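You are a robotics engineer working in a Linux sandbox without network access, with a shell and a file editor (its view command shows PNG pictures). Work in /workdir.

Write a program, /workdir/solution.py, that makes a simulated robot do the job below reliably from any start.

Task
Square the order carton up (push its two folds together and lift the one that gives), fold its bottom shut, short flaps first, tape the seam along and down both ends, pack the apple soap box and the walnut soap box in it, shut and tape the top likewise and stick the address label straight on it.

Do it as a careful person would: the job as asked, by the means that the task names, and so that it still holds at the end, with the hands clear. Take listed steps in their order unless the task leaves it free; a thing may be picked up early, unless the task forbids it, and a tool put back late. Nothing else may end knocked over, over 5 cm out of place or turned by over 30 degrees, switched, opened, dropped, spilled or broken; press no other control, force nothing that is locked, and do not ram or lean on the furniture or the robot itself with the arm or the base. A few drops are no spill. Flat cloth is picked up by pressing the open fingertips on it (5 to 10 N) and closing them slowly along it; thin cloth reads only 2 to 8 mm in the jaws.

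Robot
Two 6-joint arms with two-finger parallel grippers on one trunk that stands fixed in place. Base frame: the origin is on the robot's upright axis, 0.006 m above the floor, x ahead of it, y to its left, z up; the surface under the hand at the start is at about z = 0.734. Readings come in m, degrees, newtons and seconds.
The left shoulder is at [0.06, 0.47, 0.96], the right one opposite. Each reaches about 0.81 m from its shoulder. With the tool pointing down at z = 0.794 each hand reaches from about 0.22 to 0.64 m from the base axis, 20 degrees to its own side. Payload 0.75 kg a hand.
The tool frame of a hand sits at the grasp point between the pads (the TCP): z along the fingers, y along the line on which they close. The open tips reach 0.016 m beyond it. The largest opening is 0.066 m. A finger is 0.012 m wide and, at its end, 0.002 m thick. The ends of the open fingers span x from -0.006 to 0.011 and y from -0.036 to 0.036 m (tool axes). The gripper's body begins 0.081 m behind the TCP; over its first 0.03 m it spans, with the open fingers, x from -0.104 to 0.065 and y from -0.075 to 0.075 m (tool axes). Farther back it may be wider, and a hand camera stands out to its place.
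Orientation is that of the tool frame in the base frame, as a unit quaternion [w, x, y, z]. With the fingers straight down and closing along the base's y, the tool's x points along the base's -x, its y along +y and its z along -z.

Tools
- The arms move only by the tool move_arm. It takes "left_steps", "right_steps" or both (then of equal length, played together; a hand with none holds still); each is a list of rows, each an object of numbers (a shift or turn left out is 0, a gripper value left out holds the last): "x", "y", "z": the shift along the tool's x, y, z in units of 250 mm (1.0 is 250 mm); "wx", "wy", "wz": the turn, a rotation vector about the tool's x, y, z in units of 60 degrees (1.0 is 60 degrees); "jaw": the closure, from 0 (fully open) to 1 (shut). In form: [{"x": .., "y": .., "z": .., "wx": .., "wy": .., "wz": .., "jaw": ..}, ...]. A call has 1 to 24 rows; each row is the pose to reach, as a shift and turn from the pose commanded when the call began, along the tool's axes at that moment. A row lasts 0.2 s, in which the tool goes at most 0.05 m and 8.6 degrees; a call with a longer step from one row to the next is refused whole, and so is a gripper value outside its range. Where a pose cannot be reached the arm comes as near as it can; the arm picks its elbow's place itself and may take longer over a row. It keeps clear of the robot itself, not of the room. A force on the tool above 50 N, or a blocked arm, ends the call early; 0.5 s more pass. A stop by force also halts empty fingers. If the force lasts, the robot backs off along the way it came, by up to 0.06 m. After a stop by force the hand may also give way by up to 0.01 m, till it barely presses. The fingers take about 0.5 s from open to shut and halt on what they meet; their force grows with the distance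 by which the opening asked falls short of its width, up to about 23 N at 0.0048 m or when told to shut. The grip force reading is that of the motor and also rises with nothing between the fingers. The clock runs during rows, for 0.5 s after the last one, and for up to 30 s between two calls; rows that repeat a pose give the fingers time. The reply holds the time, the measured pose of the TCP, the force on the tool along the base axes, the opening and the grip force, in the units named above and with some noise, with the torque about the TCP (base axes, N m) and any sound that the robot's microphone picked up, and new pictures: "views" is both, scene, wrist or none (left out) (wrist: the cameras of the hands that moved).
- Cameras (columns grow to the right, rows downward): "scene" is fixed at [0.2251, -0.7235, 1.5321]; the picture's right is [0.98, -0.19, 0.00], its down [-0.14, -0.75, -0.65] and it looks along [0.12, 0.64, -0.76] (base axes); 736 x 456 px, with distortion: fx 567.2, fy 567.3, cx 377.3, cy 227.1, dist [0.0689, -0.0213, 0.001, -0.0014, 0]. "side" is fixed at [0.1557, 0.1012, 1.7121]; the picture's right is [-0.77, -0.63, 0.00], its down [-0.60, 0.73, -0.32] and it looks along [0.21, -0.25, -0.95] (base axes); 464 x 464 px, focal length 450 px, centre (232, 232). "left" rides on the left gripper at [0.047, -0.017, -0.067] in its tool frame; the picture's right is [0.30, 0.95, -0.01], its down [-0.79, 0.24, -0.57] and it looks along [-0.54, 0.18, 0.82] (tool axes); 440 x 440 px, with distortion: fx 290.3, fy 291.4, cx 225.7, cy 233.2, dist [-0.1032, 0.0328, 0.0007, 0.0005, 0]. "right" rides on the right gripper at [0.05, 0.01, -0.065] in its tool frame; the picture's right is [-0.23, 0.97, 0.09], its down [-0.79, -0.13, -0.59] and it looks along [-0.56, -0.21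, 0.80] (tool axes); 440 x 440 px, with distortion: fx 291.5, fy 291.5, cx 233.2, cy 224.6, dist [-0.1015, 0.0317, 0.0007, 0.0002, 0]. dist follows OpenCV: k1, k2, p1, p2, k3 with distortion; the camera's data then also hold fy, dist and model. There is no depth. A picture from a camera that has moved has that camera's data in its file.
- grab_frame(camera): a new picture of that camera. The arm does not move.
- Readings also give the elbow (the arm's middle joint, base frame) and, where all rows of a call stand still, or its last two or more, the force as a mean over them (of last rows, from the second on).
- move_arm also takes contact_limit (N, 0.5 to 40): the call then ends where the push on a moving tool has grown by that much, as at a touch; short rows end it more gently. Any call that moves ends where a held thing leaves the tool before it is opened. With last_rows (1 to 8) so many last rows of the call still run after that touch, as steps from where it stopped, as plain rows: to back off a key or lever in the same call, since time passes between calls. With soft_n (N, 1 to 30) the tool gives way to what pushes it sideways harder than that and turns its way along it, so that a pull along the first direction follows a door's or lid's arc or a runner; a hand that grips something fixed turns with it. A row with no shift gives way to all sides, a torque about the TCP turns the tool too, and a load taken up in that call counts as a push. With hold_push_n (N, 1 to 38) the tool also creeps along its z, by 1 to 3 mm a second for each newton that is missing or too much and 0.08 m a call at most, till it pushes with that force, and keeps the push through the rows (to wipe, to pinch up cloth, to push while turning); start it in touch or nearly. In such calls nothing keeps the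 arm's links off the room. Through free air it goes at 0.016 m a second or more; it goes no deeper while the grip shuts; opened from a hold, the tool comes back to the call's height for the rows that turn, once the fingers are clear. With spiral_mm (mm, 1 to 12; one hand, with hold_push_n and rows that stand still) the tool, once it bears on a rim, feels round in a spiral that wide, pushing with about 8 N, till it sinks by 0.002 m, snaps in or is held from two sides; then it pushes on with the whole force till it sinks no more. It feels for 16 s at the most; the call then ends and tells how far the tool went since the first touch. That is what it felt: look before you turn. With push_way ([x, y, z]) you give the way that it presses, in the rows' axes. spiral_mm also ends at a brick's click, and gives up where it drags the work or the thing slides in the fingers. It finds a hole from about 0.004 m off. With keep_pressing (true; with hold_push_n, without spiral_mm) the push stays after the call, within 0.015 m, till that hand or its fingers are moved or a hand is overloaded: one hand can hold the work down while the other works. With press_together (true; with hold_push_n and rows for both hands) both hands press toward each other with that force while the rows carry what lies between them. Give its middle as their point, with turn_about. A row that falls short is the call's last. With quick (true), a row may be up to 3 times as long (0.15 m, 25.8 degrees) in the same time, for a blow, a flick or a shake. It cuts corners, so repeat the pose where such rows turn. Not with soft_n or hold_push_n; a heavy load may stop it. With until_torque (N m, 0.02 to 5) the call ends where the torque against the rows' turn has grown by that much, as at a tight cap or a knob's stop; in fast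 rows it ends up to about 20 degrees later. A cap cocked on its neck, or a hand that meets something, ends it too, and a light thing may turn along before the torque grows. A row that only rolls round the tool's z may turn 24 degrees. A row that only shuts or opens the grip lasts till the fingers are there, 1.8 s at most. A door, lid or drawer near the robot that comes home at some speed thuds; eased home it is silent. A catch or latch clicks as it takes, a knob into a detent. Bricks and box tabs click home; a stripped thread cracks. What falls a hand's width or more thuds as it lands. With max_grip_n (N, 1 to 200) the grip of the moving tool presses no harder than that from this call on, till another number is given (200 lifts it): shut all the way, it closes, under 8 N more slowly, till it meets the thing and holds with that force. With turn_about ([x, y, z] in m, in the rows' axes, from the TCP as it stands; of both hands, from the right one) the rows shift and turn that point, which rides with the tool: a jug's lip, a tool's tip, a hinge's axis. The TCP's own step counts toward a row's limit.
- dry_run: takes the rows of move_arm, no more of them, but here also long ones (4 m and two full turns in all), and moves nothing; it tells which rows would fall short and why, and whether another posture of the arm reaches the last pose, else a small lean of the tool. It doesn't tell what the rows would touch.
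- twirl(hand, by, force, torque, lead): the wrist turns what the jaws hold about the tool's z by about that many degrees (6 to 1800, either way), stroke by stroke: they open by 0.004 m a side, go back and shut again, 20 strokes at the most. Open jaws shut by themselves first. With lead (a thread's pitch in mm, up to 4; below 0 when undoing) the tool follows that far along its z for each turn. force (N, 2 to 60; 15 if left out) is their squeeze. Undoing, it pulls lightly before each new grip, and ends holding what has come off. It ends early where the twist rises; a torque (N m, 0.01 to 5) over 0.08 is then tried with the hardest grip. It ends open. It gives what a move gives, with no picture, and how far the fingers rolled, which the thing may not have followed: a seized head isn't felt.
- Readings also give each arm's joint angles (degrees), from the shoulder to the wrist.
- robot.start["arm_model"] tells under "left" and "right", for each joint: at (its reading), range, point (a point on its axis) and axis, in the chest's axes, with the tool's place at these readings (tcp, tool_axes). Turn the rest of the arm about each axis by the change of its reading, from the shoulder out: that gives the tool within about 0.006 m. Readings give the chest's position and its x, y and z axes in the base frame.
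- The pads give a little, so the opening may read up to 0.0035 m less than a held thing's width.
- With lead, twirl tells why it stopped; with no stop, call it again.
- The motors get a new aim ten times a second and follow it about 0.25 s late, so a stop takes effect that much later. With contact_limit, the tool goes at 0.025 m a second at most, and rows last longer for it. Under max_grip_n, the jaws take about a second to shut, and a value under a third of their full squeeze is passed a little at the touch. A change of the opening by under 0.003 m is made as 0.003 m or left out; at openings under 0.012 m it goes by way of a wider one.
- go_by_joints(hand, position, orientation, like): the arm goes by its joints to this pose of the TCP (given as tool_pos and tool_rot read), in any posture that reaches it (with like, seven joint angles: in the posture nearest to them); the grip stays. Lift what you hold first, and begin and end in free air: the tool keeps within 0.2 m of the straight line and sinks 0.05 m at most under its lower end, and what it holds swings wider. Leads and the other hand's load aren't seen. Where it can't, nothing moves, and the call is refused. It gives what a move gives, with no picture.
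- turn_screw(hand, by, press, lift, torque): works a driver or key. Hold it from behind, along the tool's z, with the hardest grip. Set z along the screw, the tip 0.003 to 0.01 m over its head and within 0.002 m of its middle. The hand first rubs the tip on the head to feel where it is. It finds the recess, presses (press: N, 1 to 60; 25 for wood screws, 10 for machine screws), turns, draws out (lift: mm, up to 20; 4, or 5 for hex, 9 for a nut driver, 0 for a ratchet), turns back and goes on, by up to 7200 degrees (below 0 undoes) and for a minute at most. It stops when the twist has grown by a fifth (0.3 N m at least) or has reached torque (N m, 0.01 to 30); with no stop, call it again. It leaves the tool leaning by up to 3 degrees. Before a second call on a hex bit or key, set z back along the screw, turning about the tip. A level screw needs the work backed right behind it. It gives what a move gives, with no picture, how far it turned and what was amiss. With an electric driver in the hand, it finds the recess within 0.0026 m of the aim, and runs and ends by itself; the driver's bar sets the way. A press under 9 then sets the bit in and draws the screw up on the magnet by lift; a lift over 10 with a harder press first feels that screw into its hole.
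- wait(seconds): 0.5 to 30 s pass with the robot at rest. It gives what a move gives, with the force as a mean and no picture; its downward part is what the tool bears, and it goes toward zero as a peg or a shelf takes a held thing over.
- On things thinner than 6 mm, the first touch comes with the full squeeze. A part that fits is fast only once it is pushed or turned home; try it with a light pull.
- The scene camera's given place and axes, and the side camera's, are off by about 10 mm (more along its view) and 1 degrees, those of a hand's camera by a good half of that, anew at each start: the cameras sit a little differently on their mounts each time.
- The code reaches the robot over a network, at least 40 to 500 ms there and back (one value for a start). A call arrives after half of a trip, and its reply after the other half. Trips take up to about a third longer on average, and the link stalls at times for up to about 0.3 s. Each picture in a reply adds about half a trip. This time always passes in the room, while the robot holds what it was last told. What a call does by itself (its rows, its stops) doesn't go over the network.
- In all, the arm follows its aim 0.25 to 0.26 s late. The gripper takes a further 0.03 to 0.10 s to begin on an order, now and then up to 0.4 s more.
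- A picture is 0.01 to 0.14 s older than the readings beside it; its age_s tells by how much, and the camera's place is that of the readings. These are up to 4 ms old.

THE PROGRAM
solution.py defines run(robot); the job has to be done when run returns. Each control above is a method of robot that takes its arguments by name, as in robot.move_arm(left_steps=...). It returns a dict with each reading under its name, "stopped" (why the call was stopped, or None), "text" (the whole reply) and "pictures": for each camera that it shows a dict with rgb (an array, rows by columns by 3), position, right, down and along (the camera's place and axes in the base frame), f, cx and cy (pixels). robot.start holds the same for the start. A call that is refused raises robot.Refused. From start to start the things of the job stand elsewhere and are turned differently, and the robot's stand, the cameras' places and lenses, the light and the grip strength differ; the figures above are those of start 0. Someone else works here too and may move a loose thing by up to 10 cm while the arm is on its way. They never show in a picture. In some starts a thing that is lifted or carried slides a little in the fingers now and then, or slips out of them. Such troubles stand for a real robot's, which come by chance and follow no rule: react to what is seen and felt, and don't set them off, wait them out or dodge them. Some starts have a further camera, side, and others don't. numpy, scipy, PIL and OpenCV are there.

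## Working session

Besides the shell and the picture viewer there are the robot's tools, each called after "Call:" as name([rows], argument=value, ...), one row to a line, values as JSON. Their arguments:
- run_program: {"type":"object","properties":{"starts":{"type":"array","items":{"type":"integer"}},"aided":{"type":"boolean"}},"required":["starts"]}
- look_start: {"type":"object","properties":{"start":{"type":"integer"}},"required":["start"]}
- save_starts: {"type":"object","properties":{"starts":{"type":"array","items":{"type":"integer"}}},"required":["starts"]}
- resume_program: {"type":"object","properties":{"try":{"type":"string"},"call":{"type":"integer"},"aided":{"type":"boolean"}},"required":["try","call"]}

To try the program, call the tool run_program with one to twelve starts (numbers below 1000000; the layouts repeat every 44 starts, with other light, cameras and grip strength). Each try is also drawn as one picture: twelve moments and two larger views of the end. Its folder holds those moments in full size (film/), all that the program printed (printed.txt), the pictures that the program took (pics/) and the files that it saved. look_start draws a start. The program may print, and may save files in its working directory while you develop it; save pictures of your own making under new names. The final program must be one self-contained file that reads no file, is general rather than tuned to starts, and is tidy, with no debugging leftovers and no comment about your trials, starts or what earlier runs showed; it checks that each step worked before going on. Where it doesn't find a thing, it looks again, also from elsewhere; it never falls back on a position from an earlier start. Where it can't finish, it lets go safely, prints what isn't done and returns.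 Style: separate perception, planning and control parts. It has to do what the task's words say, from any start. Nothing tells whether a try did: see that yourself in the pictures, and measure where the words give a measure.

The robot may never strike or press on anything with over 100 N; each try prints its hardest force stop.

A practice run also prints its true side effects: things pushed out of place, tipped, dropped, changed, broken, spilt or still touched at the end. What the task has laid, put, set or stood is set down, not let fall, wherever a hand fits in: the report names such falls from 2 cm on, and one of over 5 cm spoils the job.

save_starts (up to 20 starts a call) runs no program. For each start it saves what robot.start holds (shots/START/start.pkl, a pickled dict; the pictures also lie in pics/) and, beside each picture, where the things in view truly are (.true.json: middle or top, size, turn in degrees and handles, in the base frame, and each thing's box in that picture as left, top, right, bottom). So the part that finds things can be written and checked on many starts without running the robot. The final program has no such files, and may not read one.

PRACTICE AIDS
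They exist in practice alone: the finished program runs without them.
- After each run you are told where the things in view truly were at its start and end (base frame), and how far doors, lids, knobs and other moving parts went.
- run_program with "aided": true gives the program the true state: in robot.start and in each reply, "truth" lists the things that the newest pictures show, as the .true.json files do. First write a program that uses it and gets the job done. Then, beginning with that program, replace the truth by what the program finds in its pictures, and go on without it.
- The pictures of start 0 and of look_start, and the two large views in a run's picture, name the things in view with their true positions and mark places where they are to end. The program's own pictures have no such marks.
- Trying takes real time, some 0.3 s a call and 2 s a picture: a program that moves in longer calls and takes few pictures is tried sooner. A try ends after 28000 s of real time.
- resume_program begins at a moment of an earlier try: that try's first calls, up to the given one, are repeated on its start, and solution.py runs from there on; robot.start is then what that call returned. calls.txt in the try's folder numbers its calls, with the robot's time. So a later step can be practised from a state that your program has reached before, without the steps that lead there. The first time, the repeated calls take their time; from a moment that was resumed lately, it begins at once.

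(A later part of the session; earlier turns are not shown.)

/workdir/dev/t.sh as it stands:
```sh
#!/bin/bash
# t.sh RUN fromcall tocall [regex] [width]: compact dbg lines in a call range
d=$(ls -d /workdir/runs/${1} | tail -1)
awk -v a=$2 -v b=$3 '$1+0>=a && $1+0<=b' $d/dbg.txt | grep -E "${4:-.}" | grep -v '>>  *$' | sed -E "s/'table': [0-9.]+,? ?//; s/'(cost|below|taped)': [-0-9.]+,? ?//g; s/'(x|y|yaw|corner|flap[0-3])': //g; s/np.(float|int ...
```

```bash
cd /workdir && dev/t.sh 074_start9 150 300 ' [lr] \[|>>' 120 | sed 's/ gap.*//' | paste - - - | cut -c1-230
```

```text
159 l [.34 -.044 .757] err [-1  1] 0deg F [-7.1 14.2 15.1]	159 r [.372 -.397 .832] err [1 2 2] 1deg F [4.6 -2.9 -1.4]	161 >> lw=39 [.352 -.162 .746] -85.0 0)
162 l [.34 -.044 .757] err [-1 1 1] 0deg F [-6.0 14.1 15.8]	162 r [.371 -.379 .852] err [1 3 3] 1deg F [.7 -4.1 -2.6]	164 >> lw=50 [.352 -.162 .746] -85.0 0)
165 l [.341 -.044 .757] err [- 1 1] 0deg F [-6.7 15.2 14.3]	165 r [.369 -.363 .868] err [ 4 2] 1deg F [1.0 -4.5 -.6]	167 >> lw=59 [.352 -.163 .746] -85.0 0)
168 l [.341 -.044 .757] err [- 1 1] 1deg F [-4.4 10.6 12.6]	168 r [.369 -.346 .88 ] err [2 2 1] 1deg F [-3.6 -7.3 5.7]	170 >> lw=67 [.352 -.163 .746] -85.0 0)
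171 l [.34 -.044 .757] err [-1 1 1] 1deg F [-4.1 10.6 15.2]	171 r [.367 -.325 .891] err [2 2 1] 1deg F [-2.6 -7.9 10.2]	173 >> lw=76 [.352 -.163 .746] -85.0 0)
174 l [.339 -.044 .757] err [-2  -] 1deg F [-2.4 3.9 3.9]	174 r [.368 -.325 .891] err [2 3 ] 1deg F [-3.8 -7.0 11.0]	176 >> lw=76 [.352 -.163 .746] -85.0 0)
177 l [.34 -.023 .757] err [1 2 -1] 0deg F [5.0 -7.3 -5.8]	177 r [.364 -.32 .888] err [-1 8 -3] 1deg F [-1.9 -3.5 2.0]	179 >> lw=68 [.351 -.142 .746] -86.0 0)
180 l [.339 -.007 .787] err [1 4 -2] 1deg F [4.6 -4.2 -5.9]	180 r [.364 -.319 .887] err [-2 8 -3] 1deg F [-2.4 -2.4 1.2]	182 >> lw=67 [.35 -.125 .766] -86.0 6)
183 l [.337 .007 .819] err [- 4 -2] 0deg F [4.1 -6.1 -5.3]	183 r [.364 -.319 .887] err [-2 8 -3] 1deg F [-2.2 -3.8 1.4]	185 >> lw=64 [.348 -.109 .787] -86.0 11)
186 l [.335 .019 .853] err [-1 2 ] 0deg F [5.3 -6.2 -3.0]	186 r [.362 -.317 .887] err [-3 10 -3] 1deg F [-3.7 -3.1 .5]	188 >> lw=27 [.345 -.134 .746] -87.0 0)
189 l [.333 .035 .883] err [-2 4 -1] 0deg F [5.4 -6.8 -2.2]	189 r [.362 -.317 .887] err [-3 10 -3] 1deg F [-3.5 -3.6 .3]	191 >> lw=27 [.345 -.134 .746] -87.0 0)
192 l [.333 .048 .916] err [-1 3 ] 0deg F [4.9 -5.4 -2.5]	192 r [.362 -.317 .887] err [-3 10 -3] 1deg F [-3.5 -2.7 -.1]	194 >> lw=27 [.345 -.134 .746] -87.0 0)
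195 l [.332 .048 .916] err [-1 3 -] 0deg F [5.0 -6.5 -1.6]	195 r [.362 -.317 .887] err [-3 10 -3] 1deg F [-3.3 -3.7 .4]	197 >> lw=27 [.345 -.134 .746] -87.0 0)
198 l [.332 .048 .917] err [-1 3 1] 0deg F [4.9 -6.2 -3.0]	198 r [.358 -.292 .891] err [-4 9 -5] 1deg F [-4.5 -5.1 .3]	200 >> lw=27 [.345 -.134 .746] -87.0 0)
201 l [.332 .048 .917] err [-1 3 1] 0deg F [4.6 -6.3 -2.2]	201 r [.356 -.266 .892] err [-4 7 -5] 2deg F [-4.7 -4.3 -.2]	203 >> lw=27 [.345 -.134 .746] -87.0 0)
204 l [.332 .048 .917] err [-1 3 1] 0deg F [4.3 -6.6 -2.0]	204 r [.354 -.24 .887] err [-4 6 -5] 2deg F [-4.1 -6.1 .5]	206 >> lw=27 [.345 -.134 .746] -87.0 0)
207 l [.332 .048 .917] err [-1 3 1] 0deg F [5.4 -5.9 -1.2]	207 r [.353 -.216 .877] err [-3 5 -4] 2deg F [-3.8 -5.1 .7]	209 >> lw=27 [.345 -.134 .746] -87.0 0)
210 l [.332 .048 .917] err [-1 3 1] 0deg F [4.4 -6.1 -2.1]	210 r [.351 -.194 .863] err [-3 4 -4] 1deg F [-4.5 -6.1 .0]	212 >> lw=27 [.345 -.134 .746] -87.0 0)
213 l [.332 .049 .916] err [-1 4 ] 0deg F [5.0 -6.0 -2.3]	213 r [.349 -.175 .843] err [-3 3 -4] 1deg F [-3.8 -6.2 .5]	215 >> lw=27 [.345 -.134 .746] -87.0 0)
216 l [.332 .049 .916] err [-1 4 ] 0deg F [5.9 -5.0 -3.2]	216 r [.353 -.199 .868] err [-1 4 -2] 1deg F [5.6 7.7 -1.5]	218 >> lw=27 [.345 -.134 .746] -87.0 0)
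219 l [.332 .049 .916] err [-1 4 ] 0deg F [5.2 -6.8 -1.8]	219 r [.355 -.226 .884] err [-1 4 -2] 1deg F [4.7 7.3 -2.7]	221 >> lw=27 [.345 -.134 .746] -87.0 0)
222 l [.332 .049 .916] err [-1 4 ] 0deg F [5.3 -6.1 -2.5]	222 r [.358 -.257 .893] err [-2 3 -2] 1deg F [5.5 6.2 -2.7]	224 >> lw=27 [.345 -.134 .746] -87.0 0)
225 l [.332 .049 .916] err [-1 4 ] 0deg F [5.5 -5.3 -2.2]	225 r [.362 -.288 .895] err [-1 3 -1] 1deg F [5.6 5.9 -.9]	227 >> lw=27 [.345 -.134 .746] -87.0 0)
228 l [.332 .049 .916] err [-1 4 ] 0deg F [4.8 -5.4 -2.2]	228 r [.365 -.322 .892] err [- 1 ] 0deg F [5.4 4.7 -2.2]	230 >> lw=27 [.345 -.134 .746] -87.0 0)
231 l [.332 .049 .916] err [-1 4 ] 0deg F [5.3 -6.1 -2.4]	231 r [.366 -.337 .917] err [  ] 0deg F [.4 .6 -3.8]	233 >> lw=27 [.345 -.134 .746] -87.0 0)
234 l [.332 .049 .916] err [-1 4 ] 0deg F [4.5 -6.0 -2.7]	234 r [.368 -.352 .941] err [1  -1] 1deg F [.2 -.2 -4.7]	236 >> lw=27 [.345 -.134 .746] -87.0 0)
```

```bash
cd /workdir && for s in 24 9 21; do echo == $s; n=$(grep 'CK sq0' runs/070_start$s/dbg.txt | head -1 | cut -d' ' -f1); dev/t.sh 070_start$s $n $((n+28)) 'square|TROUBLE|WHY| [lr] \[|>>|wider|!' 150 | head -14; done; awk '/^def squaring\(/,/^SQUARING_CHOICES/' runs/070_start24/solution.py | sed -n '8,60p'
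```

```text
== 24
143 >> lw=23 [.349 -.157 .74] -89.0 0)
143 square the carton up along: 0 lean: 45 swing: 0 roll: 1 until: 88 1.251
155 l [.343 -.05 .761] err [-2 -1 -1] 0deg F [-2.1 2.2 6.0] gap .0
155 r [.346 -.39 .813] err [  -] 0deg F [1.5 .8 1.3] gap .066
156 l [.337 -.048 .76 ] err [-8 -2 -6] 1deg F [2.3 -4.2 -2.9] gap .0
156 r [.345 -.349 .851] err [-1 7 1] 1deg F [.5 -.6 -4.8] gap .066
160 >> lw=3 [.344 -.155 .74] -87.0 0)
160 wider -.007
164 l [.342 .014 .898] err [-2 - -2] 1deg F [3.5 -6.0 -3.9] gap .0
164 r [.346 -.144 .853] err [1 -10 -11] 2deg F [-4.0 -4.3 .4] gap .066
168 >> lw=3 [.344 -.155 .74] -87.0 0)
== 9
146 >> lw=24 [.356 -.167 .746] -86.0 0)
146 square the carton up along: 0 lean: 45 swing: 0 roll: -1 until: 88 1.873
158 l [.35 -.056 .765] err [ 1 ] 0deg F [-3.2 5.1 6.3] gap .0
158 r [.371 -.396 .816] err [- - -] 0deg F [1.6 -.2 2.6] gap .066
159 l [.353 -.049 .767] err [4 4 -1] 1deg F [2.7 5.1 2.9] gap .0
159 r [.372 -.373 .856] err [3 -10 3] 1deg F [-.6 -11.5 2.3] gap .066
163 >> lw=33 [.359 -.163 .746] -86.0 0)
163 wider .015
167 l [.344 .008 .902] err [-2 1 -2] 1deg F [3.5 -4.9 -4.1] gap .0
167 r [.356 -.153 .857] err [1 -13 -10] 2deg F [-2.8 -3.9 1.7] gap .066
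171 >> lw=32 [.349 -.085 .746] -87.0 0)
== 21
141 >> lw=24 [.369 -.169 .732] -95.0 0)
141 square the carton up along: 0 lean: 45 swing: 0 roll: 1 until: 88 1.113
155 l [.376 -.055 .753] err [- 1 -1] 1deg F [-1.9 3.2 6.4] gap .0
155 r [.348 -.395 .803] err [-1 -1 -1] 0deg F [.6 -1.0 1.9] gap .066
156 l [.375 -.051 .755] err [-2 1 -1] 0deg F [6.0 -3.3 -.5] gap .0
156 r [.354 -.357 .841] err [1 4 ] 0deg F [.0 -1.4 -4.8] gap .066
160 >> lw=41 [.368 -.169 .732] -94.0 0)
160 wider -.002
164 l [.38 .008 .891] err [-2 - -1] 0deg F [4.1 -6.4 -3.8] gap .0
164 r [.377 -.149 .86 ] err [7 -9 5] 1deg F [-4.5 -7.3 19.7] gap .065
168 >> lw=135 [.376 -.178 .732] -94.0 0)
    """
    u, v = carton.T[:3, :2].T
    out, short, foot = rotation(UP, swing) @ -u, until <= 60, carton.place + along * v

    def fold(corner):
        return foot + (LENGTH / 2 + WIDTH * cos(corner)) * u + (CARD + WIDTH * sin(corner)) * UP

    def facing(corner):
        return cos(corner) * UP - sin(corner) * u

    def stop(corner, away=0 * UP):
        on = 0.001 * UP - 0.003 * u if short else CARD * (UP + facing(corner)) + 0.013 * facing(corner - 90)
        return tool_at(foot - LENGTH / 2 * u + on + away, axes(leaning(out, max(lean, corner - 52)), roll * out))

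    def pushing(corner, clear=0.0, above=0.0, hard=1.0):
        offset = (0.0011 + raised) * UP if short else (CARD * sin(corner) - 0.012 * min(cos(corner), 0.36)) * u - (0.012 + CARD * cos(corner)) * UP
        pad = tool_at(fold(corner) + offset + clear * u + above * UP, axes(leaning(u, 20), -u), -OPEN / 2)
        push, lift = (np.interp(corner, SQUARING_PUSH[0], row) for row in SQUARING_PUSH[1:])
        hold = push * u - UP * np.interp(corner, (30, 60), (4, 1)) if short else -facing(corner) * np.interp(corner, (30, 60, 90), (9, 5, 3.5))
        forces = np.array([hold, lift * UP - push * u]) * hard * (not clear)
        return dict(T=[stop(corner, above * UP - short * clear / 2 * u), pad], force=forces, work=carton.changed(corner=corner).solids())

    def pressing(corner, left, tilt=2, force=7):
        tip = tool_at(fold(corner) + 0.005 * UP - 0.059 * u, axes(leaning(u, tilt), -u), OPEN / 2)
        forces = [0 * UP, -force * (UP + u * np.interp(corner, (90, 135), (0.4, -0.4)))]
        return dict(T=[left, tip], force=forces, work=carton.changed(corner=corner).solids())

    motion = Motion(HANDS, gap=(0, OPEN), **pushing(carton.corner, 0.012, 0.05), cost=10 * abs(along) + 0.02 * abs(lean - 30) + 0.015 * swing)
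    motion.to(**pushing(carton.corner, 0.012), step=0.01).to(force=[-3 * UP, 0 * UP], rows=2).then()
    motion.to(**pushing(carton.corner), rows=10 if short else 5).to(rows=2)
    for corner in (5, 10, 20, 30, 40):
        motion.to(**pushing(max(corner, carton.corner)), step=0.005)
    motion.then()
    for corner in np.linspace(max(50, carton.corner), until, 2 if short else 5):
        motion.to(**pushing(corner), step=0.008)
    if short:
        return motion.then().to(**pushing(40, hard=0), step=0.008).to(**pushing(22, hard=0), step=0.008).to(**pushing(22, 0.012, 0.06))
    away = stop(0, 0.143 * UP - 0.066 * u)
    motion.to(**pressing(until, stop(until), 14), rows=4).to(**pressing(until, stop(until)), rows=3)
    motion.to(**pressing(until, stop(until, 0.004 * UP - 0.018 * u)), rows=3).to(**pressing(until, away), step=0.03)
    for corner in (100, 110, 120, 130, 137):
        motion.to(**pressing(corner, away), step=0.009)
    motion.then()
    for corner, force in ((120, 5), (105, 4), (92, 3), (80, 1)):
        motion.to(**pressing(corner, away, force=force), step=0.012)
    return motion.by([0 * UP, 0.06 * UP], force=0)


SQUARING_CHOICES = dict(along=(0, -0.03, 0.03), lean=(30, 24, 45), swing=(0, 25), roll=(1, -1), until=[88])
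```

```bash
cd /workdir && wc -l src/*.py
```

```text
   177 src/10_geometry.py
   104 src/20_robot.py
   225 src/30_vision.py
   207 src/40_things.py
   252 src/50_perception.py
   248 src/60_planning.py
   120 src/65_skills.py
   256 src/66_skills2.py
   159 src/68_places.py
   179 src/70_control.py
   226 src/80_job.py
   327 src/85_steps.py
    21 src/90_run.py
  2501 total
```

```bash
cd /workdir && cat src/65_skills.py
```

```text
# ======================================================================================
# Planning: the motions of the job
# ======================================================================================

def tool_at(point, R, aside=0.0):
    """The tool's pose when the point lies at its fingertips, so far aside along its y."""
    return pose(point - R @ [0, aside, TIP], R)


def leaning(toward, degrees):
    """The direction of fingers that point down while the hand leans this way."""
    return -UP * cos(degrees) - toward * sin(degrees)


def backed(T, distance):
    return T @ pose(-distance * UP)


def moving(thing, hand, side, lean, goal, height, tilt=0, turn=0, along=0.0):
    """The fingers take a soap box, or the tape gun's handle, across its width, so far along from the usual place.

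    The hand leans toward its shoulder; it may also tilt across, and stand turned against the thing, which then gives way.
    Phases: down to it; over to the goal; up again.
    """
    ahead, across = (axis * np.sign(axis @ (Arm(hand).shoulder - thing.place)) for axis in thing.T[:3, :2].T)
    spot = apply(thing.T, thing.hold) + along * ahead
    grasp, twisted = tool_at(spot, axes(leaning(ahead, lean) - across * sin(tilt), side * across)), about(spot, UP, turn)
    there, pull = goal.T @ inverse(thing.T) @ grasp, thing.drag * unit(goal.place - thing.place + 1e-9)
    cost = goal.cost + 0.005 * abs(lean) + 0.05 * (abs(tilt) + abs(turn)) + 15 * abs(along) + 15 * height
    motion = Motion(hand, shifted(twisted @ grasp, 0.05 * UP), thing.gap, thing.solids(), cost=cost)
    motion.breadth = thing.breadth
    motion.to(twisted @ grasp, work=thing.solids().at(twisted), step=0.012).then().by(height * UP, gap=0, force=pull, step=0.012, carry=True)
    motion.to(shifted(there, height * UP), step=0.008 if thing.drag else 0.02, carry=True).to(there, force=0, step=0.008, carry=True)
    return motion.then().by(0.05 * UP, gap=thing.gap)


MOVING_GUN = dict(make=moving, hand=["right"], side=(1, -1), lean=(0, 15, 30, -15), tilt=(0, -10), height=[0.002])
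MOVING_SOAP_PLAINLY = dict(make=moving, hand=["left"], side=(1, -1), lean=(0, 20, 35), height=[0.008])
MOVING_SOAP = dict(MOVING_SOAP_PLAINLY, hand=HANDS, lean=(0, 20, 35, 50, -25), tilt=(0, 10, -10, -20), turn=(0, 15, -15), along=(0, 0.022, -0.022))


def nudging(thing, hand, way, far, lean, roll):
    """Two fingertips push a soap box or the flat carton along the table by one of its sides. Phases: down; push; off."""
    ahead = heading(thing.yaw + way)
    side = apply(thing.T, thing.hold) - (thing.size[way % 180 // 90] / 2 + 0.01 - 0.012 * sin(lean)) * ahead
    touch = tool_at(side + 0.007 * abs(sin(lean)) * UP, axes(leaning(-ahead, lean), roll * np.cross(ahead, UP)))
    motion = Motion(hand, shifted(touch, 0.05 * UP - 0.01 * ahead), min(thing.size[1] - 0.024, OPEN), thing.solids(), cost=0.01 * abs(lean))
    motion.by(-0.05 * UP, step=0.012).then().to(touch).by(far * ahead, force=1.2 * ahead, step=0.008, carry=True)
    return motion.then().by(-0.01 * ahead, force=0).by(0.05 * UP)


NUDGING = dict(make=nudging, hand=HANDS, lean=(20, 0, 38, -20), roll=(1, -1))


def sliding(carton, along, lean, roll, goal):
    """A pad of each hand takes a fold of the flat carton, and they slide it to the goal. Phases: down; slide; off."""
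    outward = np.outer([-1, 1], carton.T[:3, 0])
    folds = apply(carton.T, [(-LENGTH / 2, along, 0.003), (LENGTH / 2 + WIDTH, along, 0.005)])
    touch = [tool_at(fold, axes(leaning(out, degrees), side * out), side * OPEN / 2)
             for fold, out, degrees, side in zip(folds, outward, (lean, 15), (roll, -1))]
    motion = Motion(HANDS, shifted(touch, 0.008 * outward + 0.05 * UP), OPEN, carton.solids(), cost=4 * abs(along) + 0.01 * lean)
    motion.by(-0.05 * UP, step=0.01).then().to(touch, force=-5 * outward, rows=5)
    motion.to(goal.T @ inverse(carton.T) @ touch, step=0.008, turn=2, carry=True)
    return motion.then().by(0.008 * outward, force=0, rows=3).by(0.05 * UP)


SLIDING_CHOICES = dict(along=(0, 0.04, -0.04, 0.1, -0.1), lean=(12, 28, 44), roll=(1, -1))


def squaring(carton, along, lean, swing, roll, first=False, raised=0.0):
    """The left fingertips stop the one fold while the right hand pushes the other toward it and lifts it.

    In a first, short stroke a pad pushes on the cut edge of the upper wall, where the flat carton gives. In the second,
    the slick back of the shut fingers pushes more and more from above, till the table holds the carton and the left
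    hand can make way; the walls are pressed far over, so that they spring back to about square.
    Phases: down beside the folds; push and lift a little; on to the end; ease off; off.
    """
    u, v = carton.T[:3, :2].T
    stopped = carton.moved(-0.005 * u)
    out, foot, until = rotation(UP, swing) @ -u, stopped.place + along * v, 60 if first else lean + 46 - 0.4 * swing
    stop = tool_at(foot - (LENGTH / 2 + 0.003) * u + 0.001 * UP, axes(leaning(out, lean), roll * out))

    def key(corner, hard=1.0, clear=0.0, above=0.0, away=0 * UP):
        fold = foot + (LENGTH / 2 + WIDTH * cos(corner) + clear) * u + (CARD + WIDTH * sin(corner) + above) * UP
        if first:
            right = tool_at(fold + (0.0011 + raised) * UP, axes(leaning(u, 20), -u), -OPEN / 2)
            push = np.interp(corner, (20, 30, 60), (2, 1, -0.5)) * UP - np.interp(corner, (10, 20, 30, 60), (16, 8, 5, 3)) * u
        else:
            slope = np.interp(corner, (24, 50, until, 110), (-10, 5, until - 32, 58))
            toward = -cos(slope) * u - sin(slope) * UP
            right = backed(tool_at(fold - 0.003 * toward, axes(leaning(u, 23 - slope), -u), 0.0125), -0.0235)
            push = np.interp(corner - carton.corner, (0, 20), (1, 3)) / sin(corner - slope) * toward
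        down = np.interp(corner, (10, 30), (8, 4)) * (not above and not away.any())
        return dict(T=[shifted(stop, above * UP + away), right], work=stopped.changed(corner=corner).solids(),
                    force=[-0.6 * hard * (push @ u) * u * bool(down) - down * UP, hard * push])

    motion = Motion(HANDS, gap=(0, OPEN * first), **key(carton.corner, 0, 0.015, 0.05), cost=10 * abs(along) + 0.03 * abs(lean - 37) + 0.015 * swing)
    motion.to(**key(carton.corner, 0, 0.015, away=0.004 * UP), step=0.01).then().to(**key(carton.corner, 0, 0.015), rows=3)
    motion.to(**key(carton.corner, 0.25), rows=6).to(**key(carton.corner), rows=7 if first else 1)
    for corner in (5, 10, 20, 30, 40):
        motion.to(**key(max(corner, carton.corner)), step=0.005)
    motion.then()
    for corner in np.linspace(max(50, carton.corner), until, 4):
        motion.to(**key(corner), step=0.008, turn=3)
    if first:
        motion.then().to(**key(40, 0), step=0.008).to(**key(22, 0), step=0.008).then()
        return motion.to(force=0, rows=2).by([-0.02 * u, 0.02 * u], step=0.007).by(0.05 * UP)
    away = 0.16 * UP - 0.09 * u
    motion.to(**key(until, away=0.001 * UP), rows=3).to(**key(until, away=0.002 * UP - 0.02 * u), rows=4).to(**key(until, away=away), step=0.03)
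    for corner in np.linspace(until, 139, 7):
        motion.to(**key(corner, away=away), step=0.009)
    motion.then()
    for hard in np.linspace(0.8, 0, 5):
        motion.to(**key(78 + 60 * hard, hard, away=away), step=0.012)
    return motion.then().by([0 * UP, 0.05 * UP + 0.03 * u])


SQUARING_CHOICES = dict(along=(0, -0.03, 0.03), lean=(37, 30, 45), swing=(0, 20), roll=(1, -1))
```

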